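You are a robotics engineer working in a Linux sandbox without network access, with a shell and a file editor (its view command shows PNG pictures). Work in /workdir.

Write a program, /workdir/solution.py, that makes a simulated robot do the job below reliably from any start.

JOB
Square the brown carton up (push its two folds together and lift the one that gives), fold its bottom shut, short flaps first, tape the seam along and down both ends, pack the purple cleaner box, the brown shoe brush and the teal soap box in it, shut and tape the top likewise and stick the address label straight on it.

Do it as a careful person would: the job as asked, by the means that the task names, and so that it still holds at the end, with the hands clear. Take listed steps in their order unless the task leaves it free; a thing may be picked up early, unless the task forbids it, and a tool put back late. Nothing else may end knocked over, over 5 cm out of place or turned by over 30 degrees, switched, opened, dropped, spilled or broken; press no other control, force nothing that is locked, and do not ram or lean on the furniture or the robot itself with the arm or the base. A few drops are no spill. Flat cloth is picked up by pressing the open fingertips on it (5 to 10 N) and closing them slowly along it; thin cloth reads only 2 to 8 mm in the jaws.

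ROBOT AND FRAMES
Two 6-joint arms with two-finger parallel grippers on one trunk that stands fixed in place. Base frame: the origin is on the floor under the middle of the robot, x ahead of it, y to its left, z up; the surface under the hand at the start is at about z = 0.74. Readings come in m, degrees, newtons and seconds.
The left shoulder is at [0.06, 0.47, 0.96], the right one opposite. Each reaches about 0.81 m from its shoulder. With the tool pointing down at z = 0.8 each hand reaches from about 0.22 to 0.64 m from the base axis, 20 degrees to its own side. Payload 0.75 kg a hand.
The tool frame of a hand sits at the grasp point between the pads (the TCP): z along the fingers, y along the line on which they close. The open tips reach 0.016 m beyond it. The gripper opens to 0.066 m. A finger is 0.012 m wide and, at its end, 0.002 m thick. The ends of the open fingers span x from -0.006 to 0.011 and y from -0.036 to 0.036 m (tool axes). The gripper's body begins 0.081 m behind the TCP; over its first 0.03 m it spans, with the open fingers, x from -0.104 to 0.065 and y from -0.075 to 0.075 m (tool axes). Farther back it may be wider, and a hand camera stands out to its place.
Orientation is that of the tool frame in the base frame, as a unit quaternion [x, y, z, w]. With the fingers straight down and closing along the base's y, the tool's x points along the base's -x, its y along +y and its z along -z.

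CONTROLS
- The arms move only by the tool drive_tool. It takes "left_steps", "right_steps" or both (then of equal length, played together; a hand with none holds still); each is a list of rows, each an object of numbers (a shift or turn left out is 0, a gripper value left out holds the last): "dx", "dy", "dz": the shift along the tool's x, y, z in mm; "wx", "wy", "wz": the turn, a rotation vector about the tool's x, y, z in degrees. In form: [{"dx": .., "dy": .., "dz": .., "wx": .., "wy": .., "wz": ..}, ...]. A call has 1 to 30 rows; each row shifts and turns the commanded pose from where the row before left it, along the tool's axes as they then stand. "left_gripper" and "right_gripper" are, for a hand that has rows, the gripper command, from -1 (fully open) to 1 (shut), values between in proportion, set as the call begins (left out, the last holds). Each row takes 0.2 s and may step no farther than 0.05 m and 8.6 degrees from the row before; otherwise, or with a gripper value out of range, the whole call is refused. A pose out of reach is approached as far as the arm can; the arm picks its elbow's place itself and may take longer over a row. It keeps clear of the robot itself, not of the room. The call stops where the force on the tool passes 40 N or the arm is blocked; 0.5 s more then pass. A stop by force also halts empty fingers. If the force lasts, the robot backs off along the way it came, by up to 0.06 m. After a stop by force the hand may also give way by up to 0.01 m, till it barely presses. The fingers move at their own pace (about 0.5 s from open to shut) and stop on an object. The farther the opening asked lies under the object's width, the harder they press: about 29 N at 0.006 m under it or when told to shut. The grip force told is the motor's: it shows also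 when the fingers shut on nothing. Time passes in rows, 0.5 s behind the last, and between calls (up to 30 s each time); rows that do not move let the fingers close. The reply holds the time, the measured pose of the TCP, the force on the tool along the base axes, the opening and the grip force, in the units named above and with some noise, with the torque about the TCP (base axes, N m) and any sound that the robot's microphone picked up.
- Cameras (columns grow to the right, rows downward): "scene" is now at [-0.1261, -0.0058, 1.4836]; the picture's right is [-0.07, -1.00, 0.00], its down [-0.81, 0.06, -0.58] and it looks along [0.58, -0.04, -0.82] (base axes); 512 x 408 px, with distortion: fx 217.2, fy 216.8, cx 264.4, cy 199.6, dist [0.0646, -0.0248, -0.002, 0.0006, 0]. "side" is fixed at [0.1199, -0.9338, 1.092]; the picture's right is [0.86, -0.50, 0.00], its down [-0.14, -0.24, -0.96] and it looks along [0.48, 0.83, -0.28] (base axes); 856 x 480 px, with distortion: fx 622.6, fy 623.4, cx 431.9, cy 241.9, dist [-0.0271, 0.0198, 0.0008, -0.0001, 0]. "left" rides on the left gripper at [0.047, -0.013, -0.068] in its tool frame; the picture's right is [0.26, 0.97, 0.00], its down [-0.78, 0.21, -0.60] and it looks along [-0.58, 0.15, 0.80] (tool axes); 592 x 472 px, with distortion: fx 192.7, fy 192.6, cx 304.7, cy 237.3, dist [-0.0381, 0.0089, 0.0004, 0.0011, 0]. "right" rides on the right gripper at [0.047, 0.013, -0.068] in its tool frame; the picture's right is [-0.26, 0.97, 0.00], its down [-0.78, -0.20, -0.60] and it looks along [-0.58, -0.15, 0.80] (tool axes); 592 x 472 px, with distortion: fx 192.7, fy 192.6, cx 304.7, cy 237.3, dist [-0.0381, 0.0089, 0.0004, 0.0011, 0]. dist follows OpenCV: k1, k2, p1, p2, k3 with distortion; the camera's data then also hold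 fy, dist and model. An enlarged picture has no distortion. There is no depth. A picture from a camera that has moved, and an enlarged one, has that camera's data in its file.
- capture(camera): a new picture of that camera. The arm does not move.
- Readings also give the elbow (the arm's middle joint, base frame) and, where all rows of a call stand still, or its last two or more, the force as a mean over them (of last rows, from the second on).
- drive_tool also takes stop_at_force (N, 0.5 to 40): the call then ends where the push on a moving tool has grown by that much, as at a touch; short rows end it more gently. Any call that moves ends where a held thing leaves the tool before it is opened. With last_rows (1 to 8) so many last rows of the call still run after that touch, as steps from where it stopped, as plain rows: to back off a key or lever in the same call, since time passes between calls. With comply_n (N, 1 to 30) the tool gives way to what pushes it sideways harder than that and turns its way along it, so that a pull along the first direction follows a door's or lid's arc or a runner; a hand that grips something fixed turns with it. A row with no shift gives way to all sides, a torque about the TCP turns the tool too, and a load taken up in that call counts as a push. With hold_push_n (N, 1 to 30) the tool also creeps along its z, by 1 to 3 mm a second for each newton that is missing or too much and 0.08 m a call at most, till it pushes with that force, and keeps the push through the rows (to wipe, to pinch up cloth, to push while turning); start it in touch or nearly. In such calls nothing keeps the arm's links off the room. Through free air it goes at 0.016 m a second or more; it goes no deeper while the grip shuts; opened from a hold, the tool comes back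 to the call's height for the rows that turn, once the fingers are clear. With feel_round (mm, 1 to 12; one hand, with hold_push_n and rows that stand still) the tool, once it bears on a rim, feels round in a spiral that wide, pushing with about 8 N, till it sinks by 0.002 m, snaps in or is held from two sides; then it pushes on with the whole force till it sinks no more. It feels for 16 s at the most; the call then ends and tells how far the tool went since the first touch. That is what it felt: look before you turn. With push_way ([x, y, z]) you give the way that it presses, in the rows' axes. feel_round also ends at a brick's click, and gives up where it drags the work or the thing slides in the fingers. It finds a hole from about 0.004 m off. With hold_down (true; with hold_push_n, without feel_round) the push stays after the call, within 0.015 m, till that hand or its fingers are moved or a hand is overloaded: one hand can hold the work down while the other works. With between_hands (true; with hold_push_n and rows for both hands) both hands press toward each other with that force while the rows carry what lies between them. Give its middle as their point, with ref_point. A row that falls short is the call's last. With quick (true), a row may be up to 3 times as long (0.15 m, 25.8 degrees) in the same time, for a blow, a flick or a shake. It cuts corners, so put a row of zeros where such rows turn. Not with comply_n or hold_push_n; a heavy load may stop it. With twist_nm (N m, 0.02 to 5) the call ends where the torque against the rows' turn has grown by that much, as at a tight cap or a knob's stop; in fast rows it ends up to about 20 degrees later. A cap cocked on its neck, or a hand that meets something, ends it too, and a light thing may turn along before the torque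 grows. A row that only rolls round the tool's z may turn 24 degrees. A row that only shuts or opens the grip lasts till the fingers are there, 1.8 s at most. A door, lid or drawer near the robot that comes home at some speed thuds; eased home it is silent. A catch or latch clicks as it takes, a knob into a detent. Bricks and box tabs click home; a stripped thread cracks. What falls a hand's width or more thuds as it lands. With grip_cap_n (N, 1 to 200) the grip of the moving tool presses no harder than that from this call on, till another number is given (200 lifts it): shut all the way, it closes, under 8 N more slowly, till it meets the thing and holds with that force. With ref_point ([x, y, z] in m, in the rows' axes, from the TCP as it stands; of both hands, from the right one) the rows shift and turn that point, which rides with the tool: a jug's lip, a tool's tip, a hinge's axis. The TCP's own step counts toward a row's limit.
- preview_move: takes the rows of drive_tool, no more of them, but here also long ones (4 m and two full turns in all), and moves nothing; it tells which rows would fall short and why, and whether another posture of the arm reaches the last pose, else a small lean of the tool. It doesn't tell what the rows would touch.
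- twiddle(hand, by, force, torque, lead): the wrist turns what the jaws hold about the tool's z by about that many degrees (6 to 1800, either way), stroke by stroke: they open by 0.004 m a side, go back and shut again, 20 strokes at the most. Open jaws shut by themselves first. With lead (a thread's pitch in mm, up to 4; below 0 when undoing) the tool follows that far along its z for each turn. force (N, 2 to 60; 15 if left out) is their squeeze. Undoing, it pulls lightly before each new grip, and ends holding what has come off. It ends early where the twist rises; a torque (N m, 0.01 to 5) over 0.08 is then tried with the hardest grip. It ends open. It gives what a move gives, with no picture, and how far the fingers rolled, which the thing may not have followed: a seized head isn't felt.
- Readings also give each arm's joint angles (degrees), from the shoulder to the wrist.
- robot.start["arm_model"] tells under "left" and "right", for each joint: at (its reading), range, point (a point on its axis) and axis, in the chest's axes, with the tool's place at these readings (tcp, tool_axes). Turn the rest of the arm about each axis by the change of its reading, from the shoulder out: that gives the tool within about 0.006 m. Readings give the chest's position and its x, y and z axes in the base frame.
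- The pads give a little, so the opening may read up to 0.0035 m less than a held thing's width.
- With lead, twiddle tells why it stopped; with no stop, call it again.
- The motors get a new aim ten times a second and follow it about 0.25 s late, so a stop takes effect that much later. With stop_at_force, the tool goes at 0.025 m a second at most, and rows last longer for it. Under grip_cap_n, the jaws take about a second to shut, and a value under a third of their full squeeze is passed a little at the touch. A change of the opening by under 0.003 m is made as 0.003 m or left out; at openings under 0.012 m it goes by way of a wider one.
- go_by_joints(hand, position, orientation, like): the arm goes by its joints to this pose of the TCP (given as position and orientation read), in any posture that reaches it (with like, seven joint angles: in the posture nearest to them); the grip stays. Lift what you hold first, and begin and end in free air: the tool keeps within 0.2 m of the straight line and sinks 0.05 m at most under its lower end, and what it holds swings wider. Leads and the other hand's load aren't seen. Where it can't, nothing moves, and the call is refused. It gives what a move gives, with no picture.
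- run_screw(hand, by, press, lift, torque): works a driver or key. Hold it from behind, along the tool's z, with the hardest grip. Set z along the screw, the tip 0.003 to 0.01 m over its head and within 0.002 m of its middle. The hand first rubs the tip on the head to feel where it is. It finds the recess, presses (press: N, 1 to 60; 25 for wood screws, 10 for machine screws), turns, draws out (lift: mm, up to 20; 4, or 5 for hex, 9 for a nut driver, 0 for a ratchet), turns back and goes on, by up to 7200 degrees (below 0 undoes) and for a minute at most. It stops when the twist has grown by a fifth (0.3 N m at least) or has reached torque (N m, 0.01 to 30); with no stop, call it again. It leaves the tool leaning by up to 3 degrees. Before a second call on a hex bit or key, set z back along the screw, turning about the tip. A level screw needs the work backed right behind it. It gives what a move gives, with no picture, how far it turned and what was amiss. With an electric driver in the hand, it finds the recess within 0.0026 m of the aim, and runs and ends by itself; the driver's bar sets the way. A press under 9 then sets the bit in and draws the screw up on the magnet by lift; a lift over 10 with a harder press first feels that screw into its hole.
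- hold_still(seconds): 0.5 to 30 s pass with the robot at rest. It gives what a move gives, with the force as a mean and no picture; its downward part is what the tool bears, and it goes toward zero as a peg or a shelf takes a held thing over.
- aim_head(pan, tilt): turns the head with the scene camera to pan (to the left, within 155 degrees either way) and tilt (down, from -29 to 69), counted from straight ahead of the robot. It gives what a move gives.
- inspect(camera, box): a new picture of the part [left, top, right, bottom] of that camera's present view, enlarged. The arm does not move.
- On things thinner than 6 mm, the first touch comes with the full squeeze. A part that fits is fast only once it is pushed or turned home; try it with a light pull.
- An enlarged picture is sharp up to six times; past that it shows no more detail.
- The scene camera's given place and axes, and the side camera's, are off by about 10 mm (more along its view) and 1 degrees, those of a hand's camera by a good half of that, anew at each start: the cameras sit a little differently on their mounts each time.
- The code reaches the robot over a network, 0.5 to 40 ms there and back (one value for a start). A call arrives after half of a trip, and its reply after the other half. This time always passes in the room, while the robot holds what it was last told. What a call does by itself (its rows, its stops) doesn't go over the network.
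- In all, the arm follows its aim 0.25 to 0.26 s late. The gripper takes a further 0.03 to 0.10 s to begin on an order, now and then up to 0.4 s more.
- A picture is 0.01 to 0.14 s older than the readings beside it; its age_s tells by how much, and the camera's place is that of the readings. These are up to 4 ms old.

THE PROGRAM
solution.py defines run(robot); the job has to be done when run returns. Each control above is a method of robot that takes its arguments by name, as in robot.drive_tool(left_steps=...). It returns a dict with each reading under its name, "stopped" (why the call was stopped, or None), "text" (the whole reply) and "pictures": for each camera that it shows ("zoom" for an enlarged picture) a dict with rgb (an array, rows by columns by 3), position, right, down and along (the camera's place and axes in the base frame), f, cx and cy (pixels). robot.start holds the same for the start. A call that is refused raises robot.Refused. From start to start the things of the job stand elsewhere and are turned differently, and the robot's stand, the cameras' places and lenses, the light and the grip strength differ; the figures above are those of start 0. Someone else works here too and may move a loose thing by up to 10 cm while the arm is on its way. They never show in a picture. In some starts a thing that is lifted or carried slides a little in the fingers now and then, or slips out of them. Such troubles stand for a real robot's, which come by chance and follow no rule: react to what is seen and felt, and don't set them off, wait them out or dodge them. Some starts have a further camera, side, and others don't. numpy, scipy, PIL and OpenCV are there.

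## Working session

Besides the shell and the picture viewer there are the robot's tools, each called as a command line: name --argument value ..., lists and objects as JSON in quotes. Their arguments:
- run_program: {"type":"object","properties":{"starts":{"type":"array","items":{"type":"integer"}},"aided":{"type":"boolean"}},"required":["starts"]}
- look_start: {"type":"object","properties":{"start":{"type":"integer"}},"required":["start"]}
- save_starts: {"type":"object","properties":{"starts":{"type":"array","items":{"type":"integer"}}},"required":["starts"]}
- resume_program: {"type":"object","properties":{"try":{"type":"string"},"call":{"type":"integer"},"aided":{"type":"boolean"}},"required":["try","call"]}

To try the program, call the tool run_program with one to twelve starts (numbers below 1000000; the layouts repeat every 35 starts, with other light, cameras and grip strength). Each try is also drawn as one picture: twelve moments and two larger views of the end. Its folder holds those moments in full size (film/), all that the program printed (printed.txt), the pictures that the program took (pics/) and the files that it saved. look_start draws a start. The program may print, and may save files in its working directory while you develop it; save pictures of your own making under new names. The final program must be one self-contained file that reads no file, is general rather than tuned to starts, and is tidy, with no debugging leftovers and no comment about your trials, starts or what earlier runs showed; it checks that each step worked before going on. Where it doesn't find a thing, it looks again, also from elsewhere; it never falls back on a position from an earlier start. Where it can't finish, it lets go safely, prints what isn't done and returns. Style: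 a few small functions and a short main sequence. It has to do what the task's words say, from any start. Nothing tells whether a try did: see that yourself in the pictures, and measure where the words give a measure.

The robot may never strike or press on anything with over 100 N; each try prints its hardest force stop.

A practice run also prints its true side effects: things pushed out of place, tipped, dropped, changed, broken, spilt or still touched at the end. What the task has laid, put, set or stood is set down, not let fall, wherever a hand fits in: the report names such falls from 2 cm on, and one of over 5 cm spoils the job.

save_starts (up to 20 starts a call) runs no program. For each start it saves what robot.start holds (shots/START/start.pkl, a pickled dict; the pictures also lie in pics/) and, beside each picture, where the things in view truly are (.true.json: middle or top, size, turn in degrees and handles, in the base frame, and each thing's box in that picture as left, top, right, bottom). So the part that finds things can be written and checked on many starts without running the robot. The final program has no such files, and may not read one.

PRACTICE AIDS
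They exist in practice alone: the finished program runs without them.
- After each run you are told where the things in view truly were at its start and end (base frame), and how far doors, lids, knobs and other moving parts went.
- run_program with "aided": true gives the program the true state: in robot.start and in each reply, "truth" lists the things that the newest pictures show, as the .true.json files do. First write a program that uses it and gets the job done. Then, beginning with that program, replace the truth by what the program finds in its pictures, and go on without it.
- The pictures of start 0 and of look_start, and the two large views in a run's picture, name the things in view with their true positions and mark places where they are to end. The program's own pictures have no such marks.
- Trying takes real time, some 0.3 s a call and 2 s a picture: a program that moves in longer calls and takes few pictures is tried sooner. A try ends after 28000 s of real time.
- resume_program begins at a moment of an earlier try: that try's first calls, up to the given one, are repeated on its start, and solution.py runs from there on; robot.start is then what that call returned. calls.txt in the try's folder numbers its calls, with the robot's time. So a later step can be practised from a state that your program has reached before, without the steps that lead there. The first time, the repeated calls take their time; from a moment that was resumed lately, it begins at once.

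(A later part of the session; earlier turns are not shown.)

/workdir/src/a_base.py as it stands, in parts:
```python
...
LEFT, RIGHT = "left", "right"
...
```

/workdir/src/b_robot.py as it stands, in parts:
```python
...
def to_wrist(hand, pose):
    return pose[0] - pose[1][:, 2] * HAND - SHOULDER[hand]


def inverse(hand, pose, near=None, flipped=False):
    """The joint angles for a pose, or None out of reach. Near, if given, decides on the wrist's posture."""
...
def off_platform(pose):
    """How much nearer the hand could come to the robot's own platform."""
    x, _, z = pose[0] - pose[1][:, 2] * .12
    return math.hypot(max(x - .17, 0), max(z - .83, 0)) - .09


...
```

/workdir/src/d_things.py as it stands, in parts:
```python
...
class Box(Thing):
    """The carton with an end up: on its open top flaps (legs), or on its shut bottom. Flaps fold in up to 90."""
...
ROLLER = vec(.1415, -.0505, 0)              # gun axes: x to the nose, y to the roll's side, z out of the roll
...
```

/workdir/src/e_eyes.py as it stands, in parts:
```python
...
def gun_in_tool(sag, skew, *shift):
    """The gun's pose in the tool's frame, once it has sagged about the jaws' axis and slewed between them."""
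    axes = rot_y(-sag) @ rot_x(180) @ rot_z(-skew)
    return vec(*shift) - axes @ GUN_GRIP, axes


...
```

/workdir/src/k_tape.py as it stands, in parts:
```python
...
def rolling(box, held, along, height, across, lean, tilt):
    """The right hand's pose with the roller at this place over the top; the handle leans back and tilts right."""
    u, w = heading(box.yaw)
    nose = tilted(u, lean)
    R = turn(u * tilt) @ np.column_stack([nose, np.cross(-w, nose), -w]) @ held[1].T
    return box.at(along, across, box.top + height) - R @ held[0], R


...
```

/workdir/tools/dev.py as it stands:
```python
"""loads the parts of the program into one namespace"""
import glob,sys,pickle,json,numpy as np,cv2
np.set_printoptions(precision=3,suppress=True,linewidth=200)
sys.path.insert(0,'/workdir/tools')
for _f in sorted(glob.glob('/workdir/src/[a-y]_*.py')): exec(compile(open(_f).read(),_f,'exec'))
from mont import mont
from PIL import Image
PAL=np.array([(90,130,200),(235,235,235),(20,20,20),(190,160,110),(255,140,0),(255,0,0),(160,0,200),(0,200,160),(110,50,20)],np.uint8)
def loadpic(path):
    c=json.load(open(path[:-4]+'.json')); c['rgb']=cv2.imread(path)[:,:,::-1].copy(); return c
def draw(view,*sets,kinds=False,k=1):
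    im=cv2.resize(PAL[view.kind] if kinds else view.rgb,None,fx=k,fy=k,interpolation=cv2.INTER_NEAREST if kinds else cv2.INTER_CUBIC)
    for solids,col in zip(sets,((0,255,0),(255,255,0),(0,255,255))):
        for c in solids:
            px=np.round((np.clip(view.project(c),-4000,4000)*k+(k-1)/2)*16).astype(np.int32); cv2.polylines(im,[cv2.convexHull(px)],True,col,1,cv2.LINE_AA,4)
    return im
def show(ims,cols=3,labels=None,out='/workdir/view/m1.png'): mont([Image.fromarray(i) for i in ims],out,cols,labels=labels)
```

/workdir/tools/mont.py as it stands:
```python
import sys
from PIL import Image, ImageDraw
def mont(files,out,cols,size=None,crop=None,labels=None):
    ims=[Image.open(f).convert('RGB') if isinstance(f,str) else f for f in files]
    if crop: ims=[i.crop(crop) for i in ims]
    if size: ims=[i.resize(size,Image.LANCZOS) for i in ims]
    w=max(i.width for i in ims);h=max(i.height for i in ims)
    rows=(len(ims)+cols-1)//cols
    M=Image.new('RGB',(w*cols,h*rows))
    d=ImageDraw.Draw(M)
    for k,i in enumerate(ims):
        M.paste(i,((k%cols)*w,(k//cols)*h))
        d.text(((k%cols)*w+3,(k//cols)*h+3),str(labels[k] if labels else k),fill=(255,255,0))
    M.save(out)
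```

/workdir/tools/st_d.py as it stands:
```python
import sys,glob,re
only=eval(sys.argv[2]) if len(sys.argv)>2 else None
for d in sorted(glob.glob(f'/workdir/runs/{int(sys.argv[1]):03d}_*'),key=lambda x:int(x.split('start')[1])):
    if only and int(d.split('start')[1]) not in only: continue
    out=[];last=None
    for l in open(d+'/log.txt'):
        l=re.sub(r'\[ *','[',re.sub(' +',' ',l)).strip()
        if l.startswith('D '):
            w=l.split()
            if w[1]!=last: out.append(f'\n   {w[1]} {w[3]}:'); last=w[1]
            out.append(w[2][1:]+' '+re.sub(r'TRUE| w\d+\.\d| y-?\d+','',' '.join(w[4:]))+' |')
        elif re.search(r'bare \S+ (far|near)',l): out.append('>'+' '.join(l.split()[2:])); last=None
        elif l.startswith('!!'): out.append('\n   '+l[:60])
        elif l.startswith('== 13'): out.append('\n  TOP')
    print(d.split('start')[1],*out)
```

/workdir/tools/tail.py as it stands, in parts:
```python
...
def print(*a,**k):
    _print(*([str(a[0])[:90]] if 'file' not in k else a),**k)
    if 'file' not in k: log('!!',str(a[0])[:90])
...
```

run_program --starts '[24,6,31,32,33]' --aided true

```text
start 24: the program ran to its end; ended at 972 s after 711 calls; force stops 0; side effects: none; picture: runs/095_start24/film.png
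truly, at the start (base frame, m): purple cleaner box middle [0.358, 0.135, 0.761], turned -88.0 degrees; brown carton inside top [0.448, -0.095, 0.818], turned -90.0 degrees; brown shoe brush middle [0.417, 0.094, 0.756], turned 91.0 degrees; teal soap box middle [0.495, 0.154, 0.754], turned 94.0 degrees; address label middle [0.586, 0.13, 0.815], turned -90.0 degrees; brown carton front bottom flap middle [0.404, -0.095, 0.742], turned to 0.0 degrees (shut 90.0, open 0.0); brown carton left bottom flap middle [0.408, -0.06, 0.748], turned to 0.0 degrees (shut 90.0, open 0.0); brown carton back bottom flap middle [0.404, -0.245, 0.751], turned to 0.0 degrees (shut 90.0, open 0.0); brown carton left wall middle [0.488, -0.06, 0.748], turned to 2.0 degrees (shut 90.0, open 0.0); brown carton back wall middle [0.488, -0.245, 0.751], turned to 178.0 degrees (shut 90.0, open 0.0); label feeder middle [0.624, 0.13, 0.777], turned -90.0 degrees; brown carton left top flap middle [0.568, -0.06, 0.748], turned to 0.0 degrees (shut 90.0, open 0.0); brown carton front top flap middle [0.572, -0.095, 0.742], turned to 0.0 degrees (shut 90.0, open 0.0); brown carton back top flap middle [0.572, -0.245, 0.751], turned to 0.0 degrees (shut 90.0, open 0.0); folded teal t-shirt middle [0.478, 0.463, 0.771], turned -89.0 degrees; folded teal t-shirt middle [0.481, 0.467, 0.75], turned -91.0 degrees
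truly, at the end (base frame, m): brown carton middle [0.389, -0.164, 0.861], turned -15.0 degrees; purple cleaner box middle [0.402, 0.275, 0.761], turned 179.0 degrees; brown carton inside top [0.409, -0.09, 0.901], turned -15.0 degrees; brown shoe brush middle [0.563, 0.268, 0.756], turned -180.0 degrees; teal soap box middle [0.344, 0.625, 0.754], turned 89.0 degrees; address label middle [0.586, 0.13, 0.815], turned -90.0 degrees; brown carton front bottom flap middle [0.399, -0.128, 0.908], turned to 89.3 degrees (shut 90.0, open 0.0); brown carton left bottom flap middle [0.34, -0.072, 0.9], turned to 95.3 degrees (shut 90.0, open 0.0); brown carton front top flap middle [0.389, -0.165, 0.778], turned to -0.5 degrees (shut 90.0, open 0.0); brown carton left wall middle [0.303, -0.061, 0.861], turned to 88.6 degrees (shut 90.0, open 0.0); brown carton right bottom flap middle [0.483, -0.11, 0.896], turned to 100.5 degrees (shut 90.0, open 0.0); brown carton back bottom flap middle [0.423, -0.054, 0.907], turned to 90.8 degrees (shut 90.0, open 0.0); folded teal t-shirt middle [0.478, 0.463, 0.771], turned -89.0 degrees; brown carton back wall middle [0.433, -0.017, 0.861], turned to 91.4 degrees (shut 90.0, open 0.0); red tape gun middle [0.5, -0.475, 0.769], turned 10.0 degrees; brown carton right wall middle [0.519, -0.12, 0.861], turned to 88.6 degrees (shut 90.0, open 0.0)
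truly, parts that move: brown carton front bottom flap turns from 90 (shut) to 0 (open) degrees: 0 at the start, -1.3 to 90.5 on the way, 89.3 at the end; brown carton left bottom flap turns from 90 (shut) to 0 (open) degrees: 0 at the start, -7.8 to 158.6 on the way, 95.3 at the end; brown carton back bottom flap turns from 90 (shut) to 0 (open) degrees: 0 at the start, -0.8 to 90.8 on the way, 90.8 at the end; brown carton left wall turns from 90 (shut) to 0 (open) degrees: 2 at the start, 2 to 135 on the way, 88.6 at the end; brown carton back wall turns from 90 (shut) to 0 (open) degrees: 178 at the start, 45 to 178 on the way, 91.4 at the end; brown carton left top flap turns from 90 (shut) to 0 (open) degrees: 0 at the start, 0 to 0 on the way, -0 at the end; brown carton front top flap turns from 90 (shut) to 0 (open) degrees: 0 at the start, -8.2 to 2.2 on the way, -0.5 at the end; brown carton back top flap turns from 90 (shut) to 0 (open) degrees: 0 at the start, -0.5 to 15.3 on the way, 4.7 at the end
park: stopped in row 6 (left hand): the held thing left the tool; the commanded pose is no
park: the fingertips feel nothing
seal_bottom: tape is missing on the near end
seal_bottom: tape is missing on the near end
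seal_bottom: tape is missing on the near end
seal_bottom: tape is missing on the near end
Not done: shut and tape the bottom; turn it over; open the top; pack the cleaner box; pack

start 6: the program ran to its end; ended at 897 s after 621 calls; force stops 13, the hardest at 40 N; side effects: none; picture: runs/095_start6/film.png
truly, at the start (base frame, m): brown carton middle [0.504, -0.121, 0.742], turned -90.0 degrees; purple cleaner box middle [0.422, 0.077, 0.761], turned 90.0 degrees; brown carton inside top [0.464, -0.121, 0.818], turned -90.0 degrees; brown shoe brush middle [0.489, 0.113, 0.756], turned -91.0 degrees; teal soap box middle [0.555, 0.101, 0.754], turned -94.0 degrees; address label middle [0.619, 0.082, 0.815], turned -90.0 degrees; brown carton back bottom flap middle [0.419, -0.271, 0.751], turned to 0.0 degrees (shut 90.0, open 0.0); brown carton front bottom flap middle [0.42, -0.121, 0.742], turned to 0.0 degrees (shut 90.0, open 0.0); brown carton left bottom flap middle [0.424, -0.086, 0.748], turned to 0.0 degrees (shut 90.0, open 0.0); brown carton right bottom flap middle [0.423, -0.306, 0.744], turned to -0.0 degrees (shut 90.0, open 0.0); brown carton back wall middle [0.503, -0.271, 0.751], turned to 178.0 degrees (shut 90.0, open 0.0); brown carton left wall middle [0.504, -0.086, 0.748], turned to 2.0 degrees (shut 90.0, open 0.0); brown carton right wall middle [0.503, -0.306, 0.744], turned to 2.0 degrees (shut 90.0, open 0.0); brown carton back top flap middle [0.587, -0.272, 0.751], turned to 0.0 degrees (shut 90.0, open 0.0); brown carton front top flap middle [0.588, -0.122, 0.742], turned to 0.0 degrees (shut 90.0, open 0.0); brown carton left top flap middle [0.584, -0.087, 0.748], turned to 0.0 degrees (shut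 90.0, open 0.0)
truly, at the end (base frame, m): brown carton middle [0.353, -0.037, 0.787], turned 147.0 degrees; purple cleaner box middle [0.368, -0.015, 0.768], turned 147.0 degrees; brown carton inside top [0.395, 0.027, 0.748], turned 147.0 degrees; brown shoe brush middle [0.365, 0.066, 0.764], turned -31.0 degrees; teal soap box middle [0.454, 0.005, 0.761], turned -31.0 degrees; address label middle [0.619, 0.082, 0.815], turned -90.0 degrees; brown carton right top flap middle [0.334, 0.068, 0.829], turned to 90.0 degrees (shut 90.0, open 0.0); brown carton right wall middle [0.302, 0.089, 0.787], turned to 89.5 degrees (shut 90.0, open 0.0); brown carton back top flap middle [0.416, 0.06, 0.833], turned to 90.3 degrees (shut 90.0, open 0.0); brown carton back wall middle [0.437, 0.092, 0.787], turned to 90.5 degrees (shut 90.0, open 0.0); brown carton right bottom flap middle [0.334, 0.068, 0.745], turned to 89.7 degrees (shut 90.0, open 0.0); brown carton front top flap middle [0.374, -0.005, 0.833], turned to 89.8 degrees (shut 90.0, open 0.0); folded teal t-shirt middle [0.528, 0.413, 0.771], turned -89.0 degrees; brown carton back bottom flap middle [0.416, 0.06, 0.742], turned to 90.0 degrees (shut 90.0, open 0.0); brown carton left top flap middle [0.456, -0.013, 0.829], turned to 90.0 degrees (shut 90.0, open 0.0); folded teal t-shirt middle [0.531, 0.417, 0.75], turned -91.0 degrees
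truly, parts that move: brown carton back bottom flap turns from 90 (shut) to 0 (open) degrees: 0 at the start, -1.9 to 91.1 on the way, 90 at the end; brown carton front bottom flap turns from 90 (shut) to 0 (open) degrees: 0 at the start, -0.2 to 90.9 on the way, 90 at the end; brown carton left bottom flap turns from 90 (shut) to 0 (open) degrees: 0 at the start, -6.9 to 158.7 on the way, 89.7 at the end; brown carton right bottom flap turns from 90 (shut) to 0 (open) degrees: -0 at the start, -8.8 to 158.8 on the way, 89.7 at the end; brown carton back wall turns from 90 (shut) to 0 (open) degrees: 178 at the start, 45 to 178 on the way, 90.5 at the end; brown carton left wall turns from 90 (shut) to 0 (open) degrees: 2 at the start, 2 to 135 on the way, 89.5 at the end; brown carton right wall turns from 90 (shut) to 0 (open) degrees: 2 at the start, 2 to 135 on the way, 89.5 at the end; brown carton back top flap turns from 90 (shut) to 0 (open) degrees: 0 at the start, -82.1 to 90.3 on the way, 90.3 at the end
stand_up: a pose is out of reach
pack: the jaws did not close on the thing
seal_top: stopped in row 5 (right hand): the force on the tool passed its limit at 40 N (t
While letting go: stopped in row 6 (right hand): the force on the tool passed its limit at
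While letting go: stopped in row 5 (right hand): the force on the tool passed its limit at
seal_top: stopped in row 27 (right hand): the force on the tool passed its limit at 40 N (
While letting go: stopped in row 4 (right hand): the force on the tool passed its limit at
While letting go: stopped in row 4 (right hand): the force on the tool passed its limit at
While letting go: stopped in row 4 (right hand): the force on the tool passed its limit at
While letting go: stopped in row 4 (right hand): the force on the tool passed its limit at
seal_top: the right arm does not reach
seal_top: a pose is out of reach
Not done: shut and tape the top; take the label; stick it on; press it down

start 31: the program ran to its end; ended at 616 s after 436 calls; force stops 0; side effects: none; picture: runs/095_start31/film.png
truly, at the start (base frame, m): brown carton middle [0.493, -0.229, 0.742], turned -102.0 degrees; purple cleaner box middle [0.343, 0.053, 0.761], turned -85.0 degrees; brown carton inside top [0.455, -0.221, 0.818], turned -102.0 degrees; brown shoe brush middle [0.459, 0.078, 0.756], turned 149.0 degrees; teal soap box middle [0.442, -0.045, 0.754], turned -79.0 degrees; address label middle [0.6, 0.039, 0.815], turned -107.0 degrees; brown carton back bottom flap middle [0.38, -0.358, 0.751], turned to 0.0 degrees (shut 90.0, open 0.0); brown carton front bottom flap middle [0.411, -0.212, 0.742], turned to 0.0 degrees (shut 90.0, open 0.0); brown carton left bottom flap middle [0.423, -0.178, 0.748], turned to 0.0 degrees (shut 90.0, open 0.0); brown carton right bottom flap middle [0.376, -0.393, 0.744], turned to -0.0 degrees (shut 90.0, open 0.0); brown carton back wall middle [0.462, -0.376, 0.751], turned to 178.0 degrees (shut 90.0, open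 0.0); brown carton left wall middle [0.501, -0.195, 0.748], turned to 2.0 degrees (shut 90.0, open 0.0); folded teal t-shirt middle [0.478, 0.363, 0.771], turned -89.0 degrees; label feeder middle [0.636, 0.028, 0.777], turned -107.0 degrees; folded teal t-shirt middle [0.481, 0.367, 0.75], turned -91.0 degrees; brown carton back top flap middle [0.543, -0.394, 0.751], turned to 0.0 degrees (shut 90.0, open 0.0)
truly, at the end (base frame, m): brown carton middle [0.373, -0.124, 0.787], turned 165.0 degrees; purple cleaner box middle [0.377, -0.093, 0.768], turned -11.0 degrees; brown carton inside top [0.393, -0.05, 0.748], turned 165.0 degrees; brown shoe brush middle [0.347, -0.019, 0.764], turned 164.0 degrees; teal soap box middle [0.446, 0.658, 0.775], turned -62.0 degrees; address label middle [0.6, 0.039, 0.815], turned -107.0 degrees; brown carton front top flap middle [0.365, -0.151, 0.859], turned to -47.1 degrees (shut 90.0, open 0.0); brown carton back top flap middle [0.42, 0.052, 0.859], turned to -47.8 degrees (shut 90.0, open 0.0); folded teal t-shirt middle [0.478, 0.363, 0.771], turned -89.0 degrees; brown carton right top flap middle [0.285, -0.02, 0.867], turned to 0.0 degrees (shut 90.0, open 0.0); folded teal t-shirt middle [0.481, 0.367, 0.75], turned -91.0 degrees; brown carton back wall middle [0.412, 0.025, 0.787], turned to 90.7 degrees (shut 90.0, open 0.0); brown carton left top flap middle [0.5, -0.079, 0.867], turned to -0.0 degrees (shut 90.0, open 0.0); brown carton right wall middle [0.285, -0.019, 0.787], turned to 89.3 degrees (shut 90.0, open 0.0); red tape gun middle [0.496, -0.572, 0.769], turned 3.0 degrees; brown carton front bottom flap middle [0.383, -0.087, 0.742], turned to 90.2 degrees (shut 90.0, open 0.0)
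truly, parts that move: brown carton back bottom flap turns from 90 (shut) to 0 (open) degrees: 0 at the start, -1.5 to 91 on the way, 90.3 at the end; brown carton front bottom flap turns from 90 (shut) to 0 (open) degrees: 0 at the start, -2.3 to 90.8 on the way, 90.2 at the end; brown carton left bottom flap turns from 90 (shut) to 0 (open) degrees: 0 at the start, -7 to 158.9 on the way, 90 at the end; brown carton right bottom flap turns from 90 (shut) to 0 (open) degrees: -0 at the start, -14.6 to 158.5 on the way, 90 at the end; brown carton back wall turns from 90 (shut) to 0 (open) degrees: 178 at the start, 45 to 178 on the way, 90.7 at the end; brown carton left wall turns from 90 (shut) to 0 (open) degrees: 2 at the start, 2 to 135 on the way, 89.3 at the end; brown carton back top flap turns from 90 (shut) to 0 (open) degrees: 0 at the start, -86.9 to 10.9 on the way, -47.8 at the end; brown carton left top flap turns from 90 (shut) to 0 (open) degrees: 0 at the start, 0 to 0 on the way, -0 at the end
pack: stopped in row 7 (left hand): the held thing left the tool; the commanded pose is no
pack: the soap box is not to be seen
pack: the soap box is not to be seen
pack: the soap box is not to be seen
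Not done: pack the soap box; fold the short top flaps; shut and tape the top; take the lab

start 32: the program ran to its end; ended at 909 s after 631 calls; force stops 0; side effects: none; picture: runs/095_start32/film.png
truly, at the start (base frame, m): brown carton middle [0.473, -0.228, 0.742], turned -80.0 degrees; purple cleaner box middle [0.36, 0.003, 0.761], turned -83.0 degrees; brown carton inside top [0.434, -0.235, 0.818], turned -80.0 degrees; brown shoe brush middle [0.497, 0.109, 0.756], turned 62.0 degrees; teal soap box middle [0.479, -0.026, 0.754], turned 96.0 degrees; address label middle [0.608, 0.058, 0.815], turned -103.0 degrees; brown carton left bottom flap middle [0.388, -0.207, 0.748], turned to 0.0 degrees (shut 90.0, open 0.0); brown carton front bottom flap middle [0.39, -0.243, 0.742], turned to 0.0 degrees (shut 90.0, open 0.0); brown carton left wall middle [0.467, -0.194, 0.748], turned to 2.0 degrees (shut 90.0, open 0.0); brown carton back bottom flap middle [0.415, -0.39, 0.751], turned to 0.0 degrees (shut 90.0, open 0.0); brown carton back wall middle [0.498, -0.376, 0.751], turned to 178.0 degrees (shut 90.0, open 0.0); brown carton left top flap middle [0.546, -0.18, 0.748], turned to 0.0 degrees (shut 90.0, open 0.0); brown carton right bottom flap middle [0.425, -0.424, 0.744], turned to -0.0 degrees (shut 90.0, open 0.0); brown carton front top flap middle [0.555, -0.214, 0.742], turned to 0.0 degrees (shut 90.0, open 0.0); brown carton right wall middle [0.504, -0.411, 0.744], turned to 2.0 degrees (shut 90.0, open 0.0); brown carton back top flap middle [0.581, -0.362, 0.751], turned to 0.0 degrees (shut 90.0, open 0.0)
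truly, at the end (base frame, m): brown carton middle [0.377, -0.115, 0.787], turned 164.0 degrees; purple cleaner box middle [0.378, -0.085, 0.768], turned -16.0 degrees; brown carton inside top [0.398, -0.042, 0.748], turned 164.0 degrees; brown shoe brush middle [0.355, -0.01, 0.764], turned 164.0 degrees; teal soap box middle [0.462, -0.044, 0.761], turned 163.0 degrees; address label middle [0.382, -0.079, 0.836], turned -104.0 degrees; folded teal t-shirt middle [0.478, 0.363, 0.771], turned -89.0 degrees; folded teal t-shirt middle [0.481, 0.367, 0.75], turned -91.0 degrees; brown carton right top flap middle [0.326, -0.02, 0.829], turned to 89.7 degrees (shut 90.0, open 0.0); brown carton front top flap middle [0.387, -0.079, 0.833], turned to 89.7 degrees (shut 90.0, open 0.0); brown carton back top flap middle [0.407, -0.004, 0.833], turned to 90.0 degrees (shut 90.0, open 0.0); brown carton back wall middle [0.417, 0.033, 0.787], turned to 91.0 degrees (shut 90.0, open 0.0); brown carton right wall middle [0.29, -0.01, 0.787], turned to 89.0 degrees (shut 90.0, open 0.0); brown carton left top flap middle [0.468, -0.062, 0.829], turned to 89.7 degrees (shut 90.0, open 0.0); brown carton right bottom flap middle [0.326, -0.02, 0.745], turned to 89.7 degrees (shut 90.0, open 0.0); brown carton front bottom flap middle [0.387, -0.079, 0.742], turned to 90.0 degrees (shut 90.0, open 0.0)
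truly, parts that move: brown carton left bottom flap turns from 90 (shut) to 0 (open) degrees: 0 at the start, -8.9 to 158.9 on the way, 89.7 at the end; brown carton front bottom flap turns from 90 (shut) to 0 (open) degrees: 0 at the start, -1.7 to 90.7 on the way, 90 at the end; brown carton left wall turns from 90 (shut) to 0 (open) degrees: 2 at the start, 2 to 135 on the way, 89 at the end; brown carton back bottom flap turns from 90 (shut) to 0 (open) degrees: 0 at the start, -0.2 to 90.9 on the way, 90 at the end; brown carton back wall turns from 90 (shut) to 0 (open) degrees: 178 at the start, 45 to 178 on the way, 91 at the end; brown carton left top flap turns from 90 (shut) to 0 (open) degrees: 0 at the start, 0 to 120.4 on the way, 89.7 at the end; brown carton right bottom flap turns from 90 (shut) to 0 (open) degrees: -0 at the start, -11 to 158.6 on the way, 89.7 at the end; brown carton front top flap turns from 90 (shut) to 0 (open) degrees: 0 at the start, -90.6 to 90.3 on the way, 89.7 at the end
pack: stopped in row 5 (left hand): the held thing left the tool; the commanded pose is no

start 33: the program ran to its end; ended at 1277 s after 931 calls; force stops 0; side effects: none; picture: runs/095_start33/film.png
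truly, at the start (base frame, m): brown carton middle [0.447, -0.13, 0.742], turned -105.0 degrees; purple cleaner box middle [0.278, 0.151, 0.761], turned 89.0 degrees; brown carton inside top [0.409, -0.119, 0.818], turned -105.0 degrees; brown shoe brush middle [0.383, 0.138, 0.756], turned -79.0 degrees; teal soap box middle [0.453, 0.07, 0.754], turned -95.0 degrees; address label middle [0.536, 0.08, 0.815], turned -90.0 degrees; label feeder middle [0.574, 0.08, 0.777], turned -90.0 degrees; folded teal t-shirt middle [0.428, 0.413, 0.771], turned -89.0 degrees; brown carton front bottom flap middle [0.366, -0.108, 0.742], turned to 0.0 degrees (shut 90.0, open 0.0); brown carton left bottom flap middle [0.379, -0.075, 0.748], turned to 0.0 degrees (shut 90.0, open 0.0); brown carton back bottom flap middle [0.328, -0.253, 0.751], turned to 0.0 degrees (shut 90.0, open 0.0); folded teal t-shirt middle [0.431, 0.417, 0.75], turned -91.0 degrees; brown carton left wall middle [0.456, -0.096, 0.748], turned to 2.0 degrees (shut 90.0, open 0.0); brown carton back wall middle [0.409, -0.274, 0.751], turned to 178.0 degrees (shut 90.0, open 0.0); brown carton right bottom flap middle [0.323, -0.288, 0.744], turned to -0.0 degrees (shut 90.0, open 0.0); brown carton left top flap middle [0.534, -0.116, 0.748], turned to 0.0 degrees (shut 90.0, open 0.0)
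truly, at the end (base frame, m): brown carton middle [0.342, -0.132, 0.787], turned 172.0 degrees; purple cleaner box middle [0.343, -0.1, 0.768], turned 173.0 degrees; brown carton inside top [0.353, -0.056, 0.748], turned 172.0 degrees; brown shoe brush middle [0.305, -0.032, 0.764], turned -7.0 degrees; teal soap box middle [0.407, -0.045, 0.761], turned -10.0 degrees; address label middle [0.352, -0.086, 0.836], turned -95.0 degrees; folded teal t-shirt middle [0.428, 0.412, 0.771], turned -89.0 degrees; brown carton front top flap middle [0.348, -0.095, 0.834], turned to 89.2 degrees (shut 90.0, open 0.0); folded teal t-shirt middle [0.431, 0.417, 0.75], turned -92.0 degrees; red tape gun middle [0.448, -0.516, 0.769], turned 8.0 degrees; brown carton back top flap middle [0.356, -0.018, 0.833], turned to 89.9 degrees (shut 90.0, open 0.0); brown carton back wall middle [0.361, 0.02, 0.787], turned to 91.1 degrees (shut 90.0, open 0.0); brown carton right top flap middle [0.279, -0.045, 0.829], turned to 89.7 degrees (shut 90.0, open 0.0); brown carton left top flap middle [0.425, -0.067, 0.829], turned to 89.7 degrees (shut 90.0, open 0.0); brown carton front bottom flap middle [0.348, -0.095, 0.742], turned to 90.0 degrees (shut 90.0, open 0.0); brown carton right wall middle [0.241, -0.041, 0.787], turned to 88.9 degrees (shut 90.0, open 0.0)
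truly, parts that move: brown carton front bottom flap turns from 90 (shut) to 0 (open) degrees: 0 at the start, -1.4 to 90.5 on the way, 90 at the end; brown carton left bottom flap turns from 90 (shut) to 0 (open) degrees: 0 at the start, -8.8 to 158.8 on the way, 89.7 at the end; brown carton back bottom flap turns from 90 (shut) to 0 (open) degrees: 0 at the start, -1.5 to 90.5 on the way, 90 at the end; brown carton left wall turns from 90 (shut) to 0 (open) degrees: 2 at the start, 2 to 135 on the way, 88.9 at the end; brown carton back wall turns from 90 (shut) to 0 (open) degrees: 178 at the start, 45 to 178 on the way, 91.1 at the end; brown carton right bottom flap turns from 90 (shut) to 0 (open) degrees: -0 at the start, -7.7 to 158.6 on the way, 89.7 at the end; brown carton left top flap turns from 90 (shut) to 0 (open) degrees: 0 at the start, 0 to 120.7 on the way, 89.7 at the end; brown carton front top flap turns from 90 (shut) to 0 (open) degrees: 0 at the start, -91.8 to 90.3 on the way, 89.2 at the end
park: stopped in row 7 (left hand): the held thing left the tool; the commanded pose is no
seal_bottom: tape is missing on the near end
seal_top: tape is missing on the far end and the seam
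```

```bash
cd /workdir/tools; python st_d.py 95
```

```text
6 
   !! stand_up: a pose is out of reach 
   far sag45: -31 d28 R > R | -44 d28 R > R | -16 d28 R > R | 
   near sag41: -31 d10 R > R | -44 d20 > | -44 d10 R > R | -16 d10 R > R | >far ### >near ### 
   !! pack: the jaws did not close on the thing 
  TOP 
   far sag43: -31 d28 R > R | -44 d28 R > R | -16 d28 R > RR | 
   !! seal_top: stopped in row 5 (right hand): the force on the 
   !! While letting go: stopped in row 6 (right hand): the forc 
   !! While letting go: stopped in row 5 (right hand): the forc 
   !! seal_top: stopped in row 27 (right hand): the force on th 
   !! While letting go: stopped in row 4 (right hand): the forc 
   !! While letting go: stopped in row 4 (right hand): the forc 
   !! While letting go: stopped in row 4 (right hand): the forc 
   !! While letting go: stopped in row 4 (right hand): the forc 
   !! seal_top: the right arm does not reach 
   !! seal_top: a pose is out of reach 
   !! Not done: shut and tape the top; take the label; stick it
24 
   !! park: stopped in row 6 (left hand): the held thing left t 
   !! park: the fingertips feel nothing 
   far sag46: -31 d38 R > R | -44 d38 R > R | -16 d28 R > R | 
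   near sag37: -31 d25 > | -44 d10 R > R | -16 d20 > | -16 d25 > | >far ### >near .## 
   !! seal_bottom: tape is missing on the near end 
   near sag43: -31 d25 > | -44 d10 R > R | -16 d20 > | -16 d25 > | >far ### >near .## 
   !! seal_bottom: tape is missing on the near end 
   near sag50: -31 d20 R > R | -44 d25 > R | -16 d25 > | -16 d25 > | >far ### >near .## 
   !! seal_bottom: tape is missing on the near end 
   near sag47: -31 d20 R > R | -44 d25 > R | -16 d25 > | -16 d25 > | >far ### >near .## 
   !! seal_bottom: tape is missing on the near end 
   !! Not done: shut and tape the bottom; turn it over; open th
31 
   far sag6: -31 d28 R > R | -44 d28 R > RR | -16 d28 R > R | 
   near sag13: -31 d15 R > R | -44 d10 R > R | -16 d10 R > R | >far ### >near ### 
   !! pack: stopped in row 7 (left hand): the held thing left t 
   !! pack: the soap box is not to be seen 
   !! pack: the soap box is not to be seen 
   !! pack: the soap box is not to be seen 
   !! Not done: pack the soap box; fold the short top flaps; sh
32 
   far sag3: -31 d28 R > R | -44 d28 R > RR | -16 d28 R > R | 
   near sag19: -31 d25 R > R | -44 d15 R > R | -16 d15 R > R | >far ### >near ### 
   !! pack: stopped in row 5 (left hand): the held thing left t 
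  TOP 
   far sag42: -31 d38 R > R | -44 d28 R > RR | -16 d28 R > R | 
   near sag36: -31 d15 R > R | -44 d25 > | -44 d25 > | -16 d15 R > R | >far ### >near ###
33 
   !! park: stopped in row 7 (left hand): the held thing left t 
   far sag49: -31 d38 R > R | -44 d47 R > R | -16 d38 R > R | 
   near sag35: -31 d25 > | -31 d25 > | -44 d25 > | -44 d25 > | -16 d25 > | -16 d25 > | >far ### >near ... 
   !! seal_bottom: tape is missing on the near end 
   near sag45: -31 d25 > | -31 d0 R > R | -44 d15 > | -16 d10 R > RR | >far ### >near ### 
  TOP 
   far sag43: -31 d38 R > R | -44 d28 RR > RRR | -16 d28 R > R | 
   near sag41: -31 d25 > | -44 d25 > | -16 d25 > | -16 d25 > | >far .## >near ### 
   !! seal_top: tape is missing on the far end and the seam 
   far sag46: -31 d38 R > R | -44 d38 R > RRR | -16 d28 R > R | >far ### >near ###
```

```bash
cd /workdir/tools && awk '/near_end/ && !s {s=1} s' ../runs/095_start24/log.txt | head -75 | cut -c1-150 | sed 's/  */ /g'
```

```text
 296 399.6 near_end:1 d20 R[ 2 -2 -5] w22 F16 
 gun cap13 sag41 skew0 roller[0.158 0.033 0.123] [1 2 3]
 line pic71 [-113 7 35] 4 > [-112 -3 35] 0 TRUE[-108 0 32] 3 lean65
 299 401.0 near_end:1 d2 R[ 0 -3 -6] w22 F13 
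 300 401.7 near_end:1 d1 R[ 0 -1 -4] w22 F13 
 301 402.4 near_end:1 d1 R[-1 2 -1] w22 F11 
 302 403.9 near_end:2 d5 R[-1 0 1] w22 F13 
 303 405.7 near_end:3 d6 R[-2 2 2] w22 F3 
 gun cap14 sag42 skew0 roller[0.158 0.033 0.123] [1 1 3]
 line pic72 [-146 18 -22] 5 > [-145 6 -22] 0 TRUE[-140 8 -27] 2 lean69
 306 407.0 near_end:3 d2 R[-4 2 2] w22 F17 
 307 407.7 near_end:3 d1 R[-2 1 1] w22 F17 
 308 408.4 near_end:3 d1 R[1 0 1] w22 F15 
 309 409.8 near_end:3 d4 R[-2 1 0] w22 F18 
 310 410.9 near_end:3 d3 R[-3 1 0] w23 F17 
 311 412.0 near_end:3 d3 R[-2 1 0] w24 F13 
 312 413.1 near_end:3 d3 R[-2 1 0] w25 F14 
 313 414.3 near_end:3 d3 R[-2 0 0] w25 F16 
 314 415.2 near_end:3 d2 R[-2 1 0] w25 F15 
 315 417.3 near_end:3 d7 R[ 2 -1 -2] w25 F12 heard: snap, rip 
D near h-31 sag37 d25 w25.3 > w25.3 
 316 418.5 near_end:3 d3 R[0 0 0] w25 F2 
 gun cap15 sag32 skew12 roller[0.165 0.078 0.09 ] [-2 -2 1]
 line pic73 [-170 -16 -73] -4 > [-170 -15 -73] -5 TRUE[-162 -19 -74] -5 lean57
 319 420.0 near_end:3 d3 R[1 0 0] w25 F3 
 320 421.3 near_end:3 d4 R[-6 2 1] w26 F20 
 321 422.5 near_end:3 d3 R[-9 2 2] w27 F20 heard: rip 
 322 423.6 near_end:3 d3 R[-8 4 2] w27 F8 
 323 425.0 near_end:3 d4 R[1 0 0] w27 F10 
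D near h-44 sag31 d10 w26.6 R > w26.6 R
 324 426.5 near_end:3 d5 R[-1 0 0] w27 F14 
 gun cap16 sag27 skew16 roller[0.168 0.09 0.073] [-2 -4 0]
 line pic74 [-150 -13 -19] -3 > [-150 -16 -19] -5 TRUE[-142 -11 -19] -3 lean66
 327 428.0 near_end:3 d2 R[1 1 0] w27 F17 
 328 429.4 near_end:3 d4 R[-5 3 2] w27 F19 
 329 430.5 near_end:3 d3 R[-10 4 2] w27 F20 
 330 431.7 near_end:3 d3 R[-11 4 0] w28 F17 
 331 432.8 near_end:3 d3 R[-12 4 0] w29 F18 
 332 433.9 near_end:3 d3 R[-11 4 -1] w29 F18 
 333 435.6 near_end:3 d6 R[ 1 0 -1] w26 F11 
D near h-16 sag25 d20 w28.7 > w28.9 
 334 436.6 near_end:3 d2 R[0 0 0] w26 F3 
 gun cap17 sag28 skew14 roller[0.171 0.082 0.075] [-3 -6 0]
 line pic75 [-138 6 -1] 3 > [-138 3 -1] -0 TRUE[-129 12 1] 3 lean73
 337 438.2 near_end:3 d2 R[ 2 -1 -2] w26 F14 
 338 438.9 near_end:3 d1 R[ 1 -1 -1] w26 F14 
 339 439.6 near_end:3 d1 R[0 0 1] w26 F13 
 340 440.9 near_end:3 d4 R[-5 3 3] w26 F19 
 341 442.1 near_end:3 d3 R[-9 3 4] w26 F20 
 342 443.2 near_end:3 d3 R[-8 5 3] w27 F16 
 343 444.3 near_end:3 d3 R[-10 5 2] w28 F18 
 344 445.4 near_end:3 d3 R[-11 4 0] w29 F19 
 345 446.4 near_end:3 d2 R[-12 5 3] w29 F12 
 346 448.3 near_end:3 d7 R[1 1 1] w28 F12 
D near h-16 sag25 d25 w28.7 > w28.7 
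 347 449.4 near_end:4 d3 R[1 0 2] w28 F18 
 348 451.3 tear_off:2 d7 R[ 4 -2 1] w28 F12 heard: snap 
 gun cap18 sag16 skew19 roller[0.179 0.099 0.038] [ -3 -11 1]
 350 457.3 tear_off:4 d26 R[ 2 -1 -7] w22 F14 
 gun cap19 sag40 skew3 roller[0.164 0.045 0.116] [ 5 -2 4]
 gun cap20 sag40 skew3 roller[0.164 0.045 0.116] [ 6 -1 4]
 353 458.8 lay_gun_down:3 d2 R[ 2 -1 -9] w22 F17 
 354 465.3 lay_gun_down:4 d30 R[ 39 -78 17] w22 F20 
 355 469.5 lay_gun_down:4 d18 R[-4 -2 -3] w22 F16 
 gun cap21 sag54 skew0 roller[0.133 0.035 0.15 ] [7 2 6]
 357 470.7 lay_gun_down:7 d2 R[-2 -2 -4] w22 F16 
 358 471.4 lay_gun_down:7 d1 R[ 2 1 -5] w22 F18 
 359 472.1 lay_gun_down:7 d1 R[ 1 0 -2] w22 F19 
 360 477.1 lay_gun_down:9 d22 R[ 2 -2 6] w22 F5 
 361 478.4 lay_gun_down:11 d3 R[ 1 -1 5] w55 F6 
 362 480.3 lay_gun_down:12 d7 R[ 1 -3 8] w55 F7 
 363 482.9 seal:10 d10 L[1 1 1] w66 F8 
 find pic76 far_end_taped:1 carton (0.410 -0.108 -15) err[7 1 0] | c[ 0.403 -0.109 0.861] yaw-15.0 uz0.00 vz-1.00 th88 bb91 fb90 lb96 rb97 0.1s
 365 489.6 far_end_taped:2 d30 R[ -41 -111 -28] w66 F17 
 366 493.0 far_end_taped:2 d14 R[-1 -3 5] w66 F27 
```

```bash
cd /workdir/tools && for s in 24 33 32 6 31; do echo == $s; grep -B14 "^D near" ../runs/095_start$s/log.txt | grep "line pic\|^D " | sed 's/  */ /g; s/line pic[0-9]* //' | awk '/^D/{print l " || " $0; next}{l=$0}' | sed 's/.*> \[/[/; s/\[ /[/g' ; done
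```

```text
== 24
[-145 6 -22] 0 TRUE[-140 8 -27] 2 lean69 || D near h-31 sag37 d25 w25.3 > w25.3 
[-170 -15 -73] -5 TRUE[-162 -19 -74] -5 lean57 || D near h-44 sag31 d10 w26.6 R > w26.6 R
[-150 -16 -19] -5 TRUE[-142 -11 -19] -3 lean66 || D near h-16 sag25 d20 w28.7 > w28.9 
[-138 3 -1] -0 TRUE[-129 12 1] 3 lean73 || D near h-16 sag25 d25 w28.7 > w28.7 
[-142 -2 -24] -1 TRUE[-135 2 -26] 1 lean70 || D near h-31 sag43 d25 w24.3 > w24.3 
[-167 -4 -65] -2 TRUE[-157 -6 -66] -1 lean60 || D near h-44 sag39 d10 w25.6 R > w25.6 R
[-151 -12 -20] -4 TRUE[-141 -11 -18] -2 lean67 || D near h-16 sag35 d20 w27.9 > w27.9 
[-141 1 -6] -0 TRUE[-130 8 -6] 3 lean71 || D near h-16 sag35 d25 w28.1 > w28.1 
[-136 1 -22] 0 TRUE[-132 2 -26] 2 lean70 || D near h-31 sag50 d20 w23.9 R > w23.9 R
[-161 -5 -61] -2 TRUE[-155 -4 -61] -1 lean62 || D near h-44 sag46 d25 w27.6 > w27.7 R
[-159 -19 -30] -6 TRUE[-151 -25 -30] -7 lean63 || D near h-16 sag39 d25 w26.4 > w26.4 
[-140 -6 -1] -2 TRUE[-130 -2 2] -0 lean73 || D near h-16 sag37 d25 w28.1 > w28.3 
[-141 1 -30] 0 TRUE[-135 -2 -31] 2 lean69 || D near h-31 sag47 d20 w24.5 R > w24.5 R
[-162 -13 -66] -4 TRUE[-153 -23 -65] -4 lean61 || D near h-44 sag42 d25 w28.1 > w28.1 R
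[-151 -20 -22] -6 TRUE[-145 -28 -22] -5 lean65 || D near h-16 sag36 d25 w25.8 > w25.8 
[-141 -10 -4] -3 TRUE[-136 -9 -2] -0 lean72 || D near h-16 sag33 d25 w26.8 > w25.3 
== 33
[-141 -5 -21] -2 TRUE[-141 -1 -24] 2 lean70 || D near h-31 sag35 d25 w24.0 > w24.0 
[-164 -12 -52] -4 TRUE[-159 -7 -53] 0 lean62 || D near h-31 sag31 d25 w26.0 > w26.0 
[-159 -7 -56] -3 TRUE[-155 -7 -54] -1 lean65 || D near h-44 sag27 d25 w27.5 > w27.8 
[-148 -10 -42] -4 TRUE[-151 -2 -41] -3 lean70 || D near h-44 sag23 d25 w27.8 > w27.8 
[-143 0 -11] -0 TRUE[-148 10 -11] 1 lean71 || D near h-16 sag22 d25 w27.0 > w27.0 
[-142 -2 -6] -0 TRUE[-145 13 -5] 1 lean73 || D near h-16 sag22 d25 w27.0 > w26.7 
[-135 5 -32] 0 TRUE[-142 -1 -28] 2 lean70 || D near h-31 sag45 d25 w22.5 > w22.5 
[-169 -5 -37] -4 TRUE[-162 -23 -37] -4 lean67 || D near h-31 sag42 d0 w22.5 R > w22.5 R
[-139 -10 -38] -2 TRUE[-133 -17 -37] -2 lean71 || D near h-44 sag40 d15 w23.5 > w23.5 
[-150 -1 -15] -2 TRUE[-147 -16 -10] -5 lean69 || D near h-16 sag38 d10 w23.0 R > w23.0 RR
[-127 -5 -8] -3 TRUE[-135 -3 -12] -0 lean76 || D near h-31 sag41 d25 w21.7 > w21.7 
[-133 -16 -12] -6 TRUE[-136 -9 -13] -3 lean78 || D near h-44 sag35 d25 w21.7 > w22.0 
[-135 -15 -1] -4 TRUE[-146 -11 -8] -2 lean75 || D near h-16 sag30 d25 w21.5 > w21.0 
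[-142 -13 -6] -4 TRUE[-143 -5 -7] -1 lean76 || D near h-16 sag25 d25 w20.8 > w20.5 
== 32
[-144 8 -25] 1 TRUE[-148 -1 -33] 1 lean69 || D near h-31 sag19 d25 w22.4 R > w22.4 R
[-155 -6 -57] -2 TRUE[-155 -15 -61] -2 lean65 || D near h-44 sag16 d15 w22.4 R > w22.4 R
[-149 -11 -26] -3 TRUE[-149 -16 -24] -2 lean68 || D near h-16 sag13 d15 w22.4 R > w22.4 R
[-140 6 -27] 1 TRUE[-144 3 -31] 2 lean71 || D near h-31 sag36 d15 w20.7 R > w20.7 R
[-143 -1 -34] -1 TRUE[-147 -10 -38] -1 lean70 || D near h-44 sag35 d25 w20.7 > w21.1 
[-145 -27 -27] -8 TRUE[-154 -39 -27] -11 lean69 || D near h-44 sag27 d25 w20.4 > w20.7 
[-145 -9 -20] -3 TRUE[-149 -14 -19] -4 lean70 || D near h-16 sag25 d15 w20.1 R > w20.1 R
== 6
[-145 6 -29] -2 TRUE[-143 -8 -34] -2 lean69 || D near h-31 sag41 d10 w21.7 R > w21.7 R
[-143 4 -40] -1 TRUE[-143 -17 -47] -2 lean68 || D near h-44 sag40 d20 w22.6 > w22.6 
[-147 -11 -50] -3 TRUE[-146 -28 -55] -3 lean65 || D near h-44 sag37 d10 w22.7 R > w22.7 R
[-145 -3 -13] -2 TRUE[-143 -19 -15] -1 lean69 || D near h-16 sag35 d10 w22.8 R > w22.9 R
== 31
[-142 4 -28] -0 TRUE[-139 -3 -33] 0 lean70 || D near h-31 sag13 d15 w22.0 R > w22.0 R
[-148 -4 -47] -2 TRUE[-146 -12 -52] -2 lean68 || D near h-44 sag10 d10 w22.1 R > w22.1 R
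[-146 -10 -21] -3 TRUE[-142 -14 -21] -2 lean69 || D near h-16 sag7 d10 w22.2 R > w22.2 R
```

```bash
cd /workdir/tools && cat > /tmp/t3.py <<'EOF'
from dev import *
for name,b in (('.23B',Box(.348,-.08,-19,legs=True)),('.23T',Box(.345,-.06,-12,legs=False)),('.28T',Box(.40,-.04,-16,legs=False)),('.33B',Box(.45,-.02,-27,legs=True)),('.33T',Box(.445,0,-31,legs=False))):
  for sag,skew in ((5,0),(25,0),(47,0),(35,12)):
    g,ax=gun_in_tool(sag,skew,0,0,.006); held=(g+ax@ROLLER,ax)
    def best(h,t):
        for l in range(90,50,-1):
            p=rolling(b,held,-.126,h,0,l,t)
            if off_platform(p)>-.003: return l
    p=rolling(b,held,-.126,-.031,0,min(85,best(-.031,15)),15); p0=rolling(b,held,-.126,-.031,0,min(85,best(-.031,0)),0)
    print(name,sag,skew,[[best(h,t) for h in(-.016,-.031,-.044)] for t in(0,-15,15,25)],inverse(RIGHT,p0).round(),inverse(RIGHT,p).round(),'%.2f'%np.linalg.norm(to_wrist(RIGHT,p)))
EOF
PYTHONPATH=.:$PYTHONPATH python /tmp/t3.py
```

```text
.23B 5 0 [[90, 88, 84], [90, 90, 90], [82, 78, 73], [74, 69, 64]] [ 106.   27.  127. -137.   70.   78.] [ 106.   32.  130. -142.   90.   92.] 0.31
.23B 25 0 [[90, 88, 85], [90, 90, 90], [84, 81, 77], [79, 74, 71]] [ 113.   32.  114. -109.   75.   63.] [ 113.   36.  117. -114.   89.   79.] 0.37
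.23B 47 0 [[90, 88, 86], [90, 90, 90], [87, 83, 81], [83, 79, 76]] [115.  40.  94. -87.  88.  48.] [116.  42.  97. -92.  95.  65.] 0.44
.23B 35 12 [[88, 85, 82], [90, 90, 87], [82, 78, 75], [77, 73, 70]] [ 114.   39.  105. -102.   86.   49.] [ 115.   39.  109. -105.   95.   67.] 0.40
  File "/tmp/t3.py", line 9, in <module>
    p=rolling(b,held,-.126,-.031,0,min(85,best(-.031,15)),15); p0=rolling(b,held,-.126,-.031,0,min(85,best(-.031,0)),0)
                                   ~~~^^^^^^^^^^^^^^^^^^^
TypeError: '<' not supported between instances of 'NoneType' and 'int'
```

```bash
cd /workdir/tools && grep -n "seal_top: stopped in row 5" -B22 -A12 ../runs/095_start6/log.txt | cut -c1-150 | sed 's/  */ /g'; cat jd.py
```

```text
507- 507 723.0 far_end:3 d1 R[ 2 -1 -9] w22 F31 
508- 508 724.2 far_end:3 d4 R[ 9 -8 -19] w22 F3 stopped in row 4 (right hand): at 40 N
509- 509 725.7 far_end:3 d5 L[ 6 -11 30] w66 F30 
510- 510 727.4 far_end:3 d6 R[ 8 -8 -17] w23 F14 heard: rip 
511- 511 728.5 far_end:3 d3 R[ 8 -8 -11] w23 F20 
512- 512 730.0 far_end:3 d5 R[ -1 -2 -12] w22 F1 
513-D far h-44 sag43 d28 w22.8 R > w22.8 R
514- 513 731.5 far_end:3 d5 R[ 1 -1 -33] w22 F21 
515- gun cap33 sag44 skew-4 roller[0.151 0.021 0.127] [3 1 5]
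516- line pic109 [137 -4 -42] 18 > [137 -12 -45] 15 TRUE[137 -6 -48] 15 lean-7
517- 516 732.9 far_end:3 d2 R[ 1 -2 -40] w22 F14 stopped in row 2 (right hand): at 40 N
518- 517 734.4 far_end:3 d5 L[ 5 -11 30] w66 F30 
519- 518 736.3 far_end:3 d8 R[ 9 -7 -48] w22 F3 stopped in row 7 (right hand): at 40 N
520- 519 737.8 far_end:3 d5 L[ 6 -11 30] w66 F27 
521- 520 740.3 far_end:3 d10 R[ 9 -10 -16] w23 F33 heard: snap, rip 
522- 521 741.4 far_end:3 d3 R[ 9 -9 -18] w23 F14 heard: rip 
523- 522 742.9 far_end:3 d5 R[ 1 -3 -14] w22 F25 
524-D far h-16 sag41 d28 w22.6 R > w22.6 RR
525- 523 744.1 far_end:4 d6 R[ 67 -78 -90] w22 F19 heard: snap stopped in row 4 (right hand): at 40 N
526- 524 745.8 far_end:4 d5 L[ 6 -11 30] w66 F29 
527- find pic110 far_end:5 carton (0.440 -0.005 -15) err[ 2 -1 0] | c[ 0.438 -0.004 0.787] yaw-16.3 uz-0.00 vz1.00 th90 bb90 bt90 ft90 lb90 lt90
528- 526 747.3 seam:3 d7 R[ 74 -63 -116] w22 F5 stopped in row 5 (right hand): at 40 N
529:!! seal_top: stopped in row 5 (right hand): the force on the tool passed its limit at 40 N (t
530- gun cap34 sag45 skew-3 roller[0.15 0.025 0.126] [ 0 -3 8]
531- 528 749.1 lay_gun_down:3 d10 R[ 66 27 -190] w22 F19 stopped in row 6 (right hand): at 40 N
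532-!! While letting go: stopped in row 6 (right hand): the force on the tool passed its limit at
533- gun cap35 sag46 skew-3 roller[0.148 0.024 0.129] [ 1 -2 8]
534- 530 750.7 lay_gun_down:3 d10 R[ 66 28 -200] w22 F17 stopped in row 5 (right hand): at 40 N
535-!! While letting go: stopped in row 5 (right hand): the force on the tool passed its limit at
536- gun cap36 sag45 skew-2 roller[0.149 0.027 0.127] [-1 -1 9]
537- 532 753.5 lay_gun_down:3 d10 R[ 4 -1 -10] w22 F11 
538- 533 760.1 lay_gun_down:4 d30 R[-1 -4 -3] w22 F21 
539- 534 763.0 lay_gun_down:4 d12 R[ -1 2 -11] w22 F24 
540- gun cap37 sag51 skew-2 roller[0.138 0.027 0.138] [-2 -3 6]
541- 536 764.2 lay_gun_down:7 d2 R[ 0 1 -10] w22 F3 
import sys,pickle,numpy as np
from dev import *
f=open(f'/workdir/runs/{int(sys.argv[1]):03d}_start{sys.argv[2]}/data.pkl','rb'); a,b=int(sys.argv[3]),int(sys.argv[4])
while True:
    try: n,who,h,name,rows,goal,way,bias,cmd,q,F,T,st=pickle.load(f)
    except EOFError: break
    if a<=n<=b and h==RIGHT:
        pose=forward(h,q); print(n,who,rows,np.round(q).astype(int),'span %.3f'%np.linalg.norm(to_wrist(h,pose)),np.round(pose[0],3),'F',np.round(F).astype(int),'STOP' if st else '')
```

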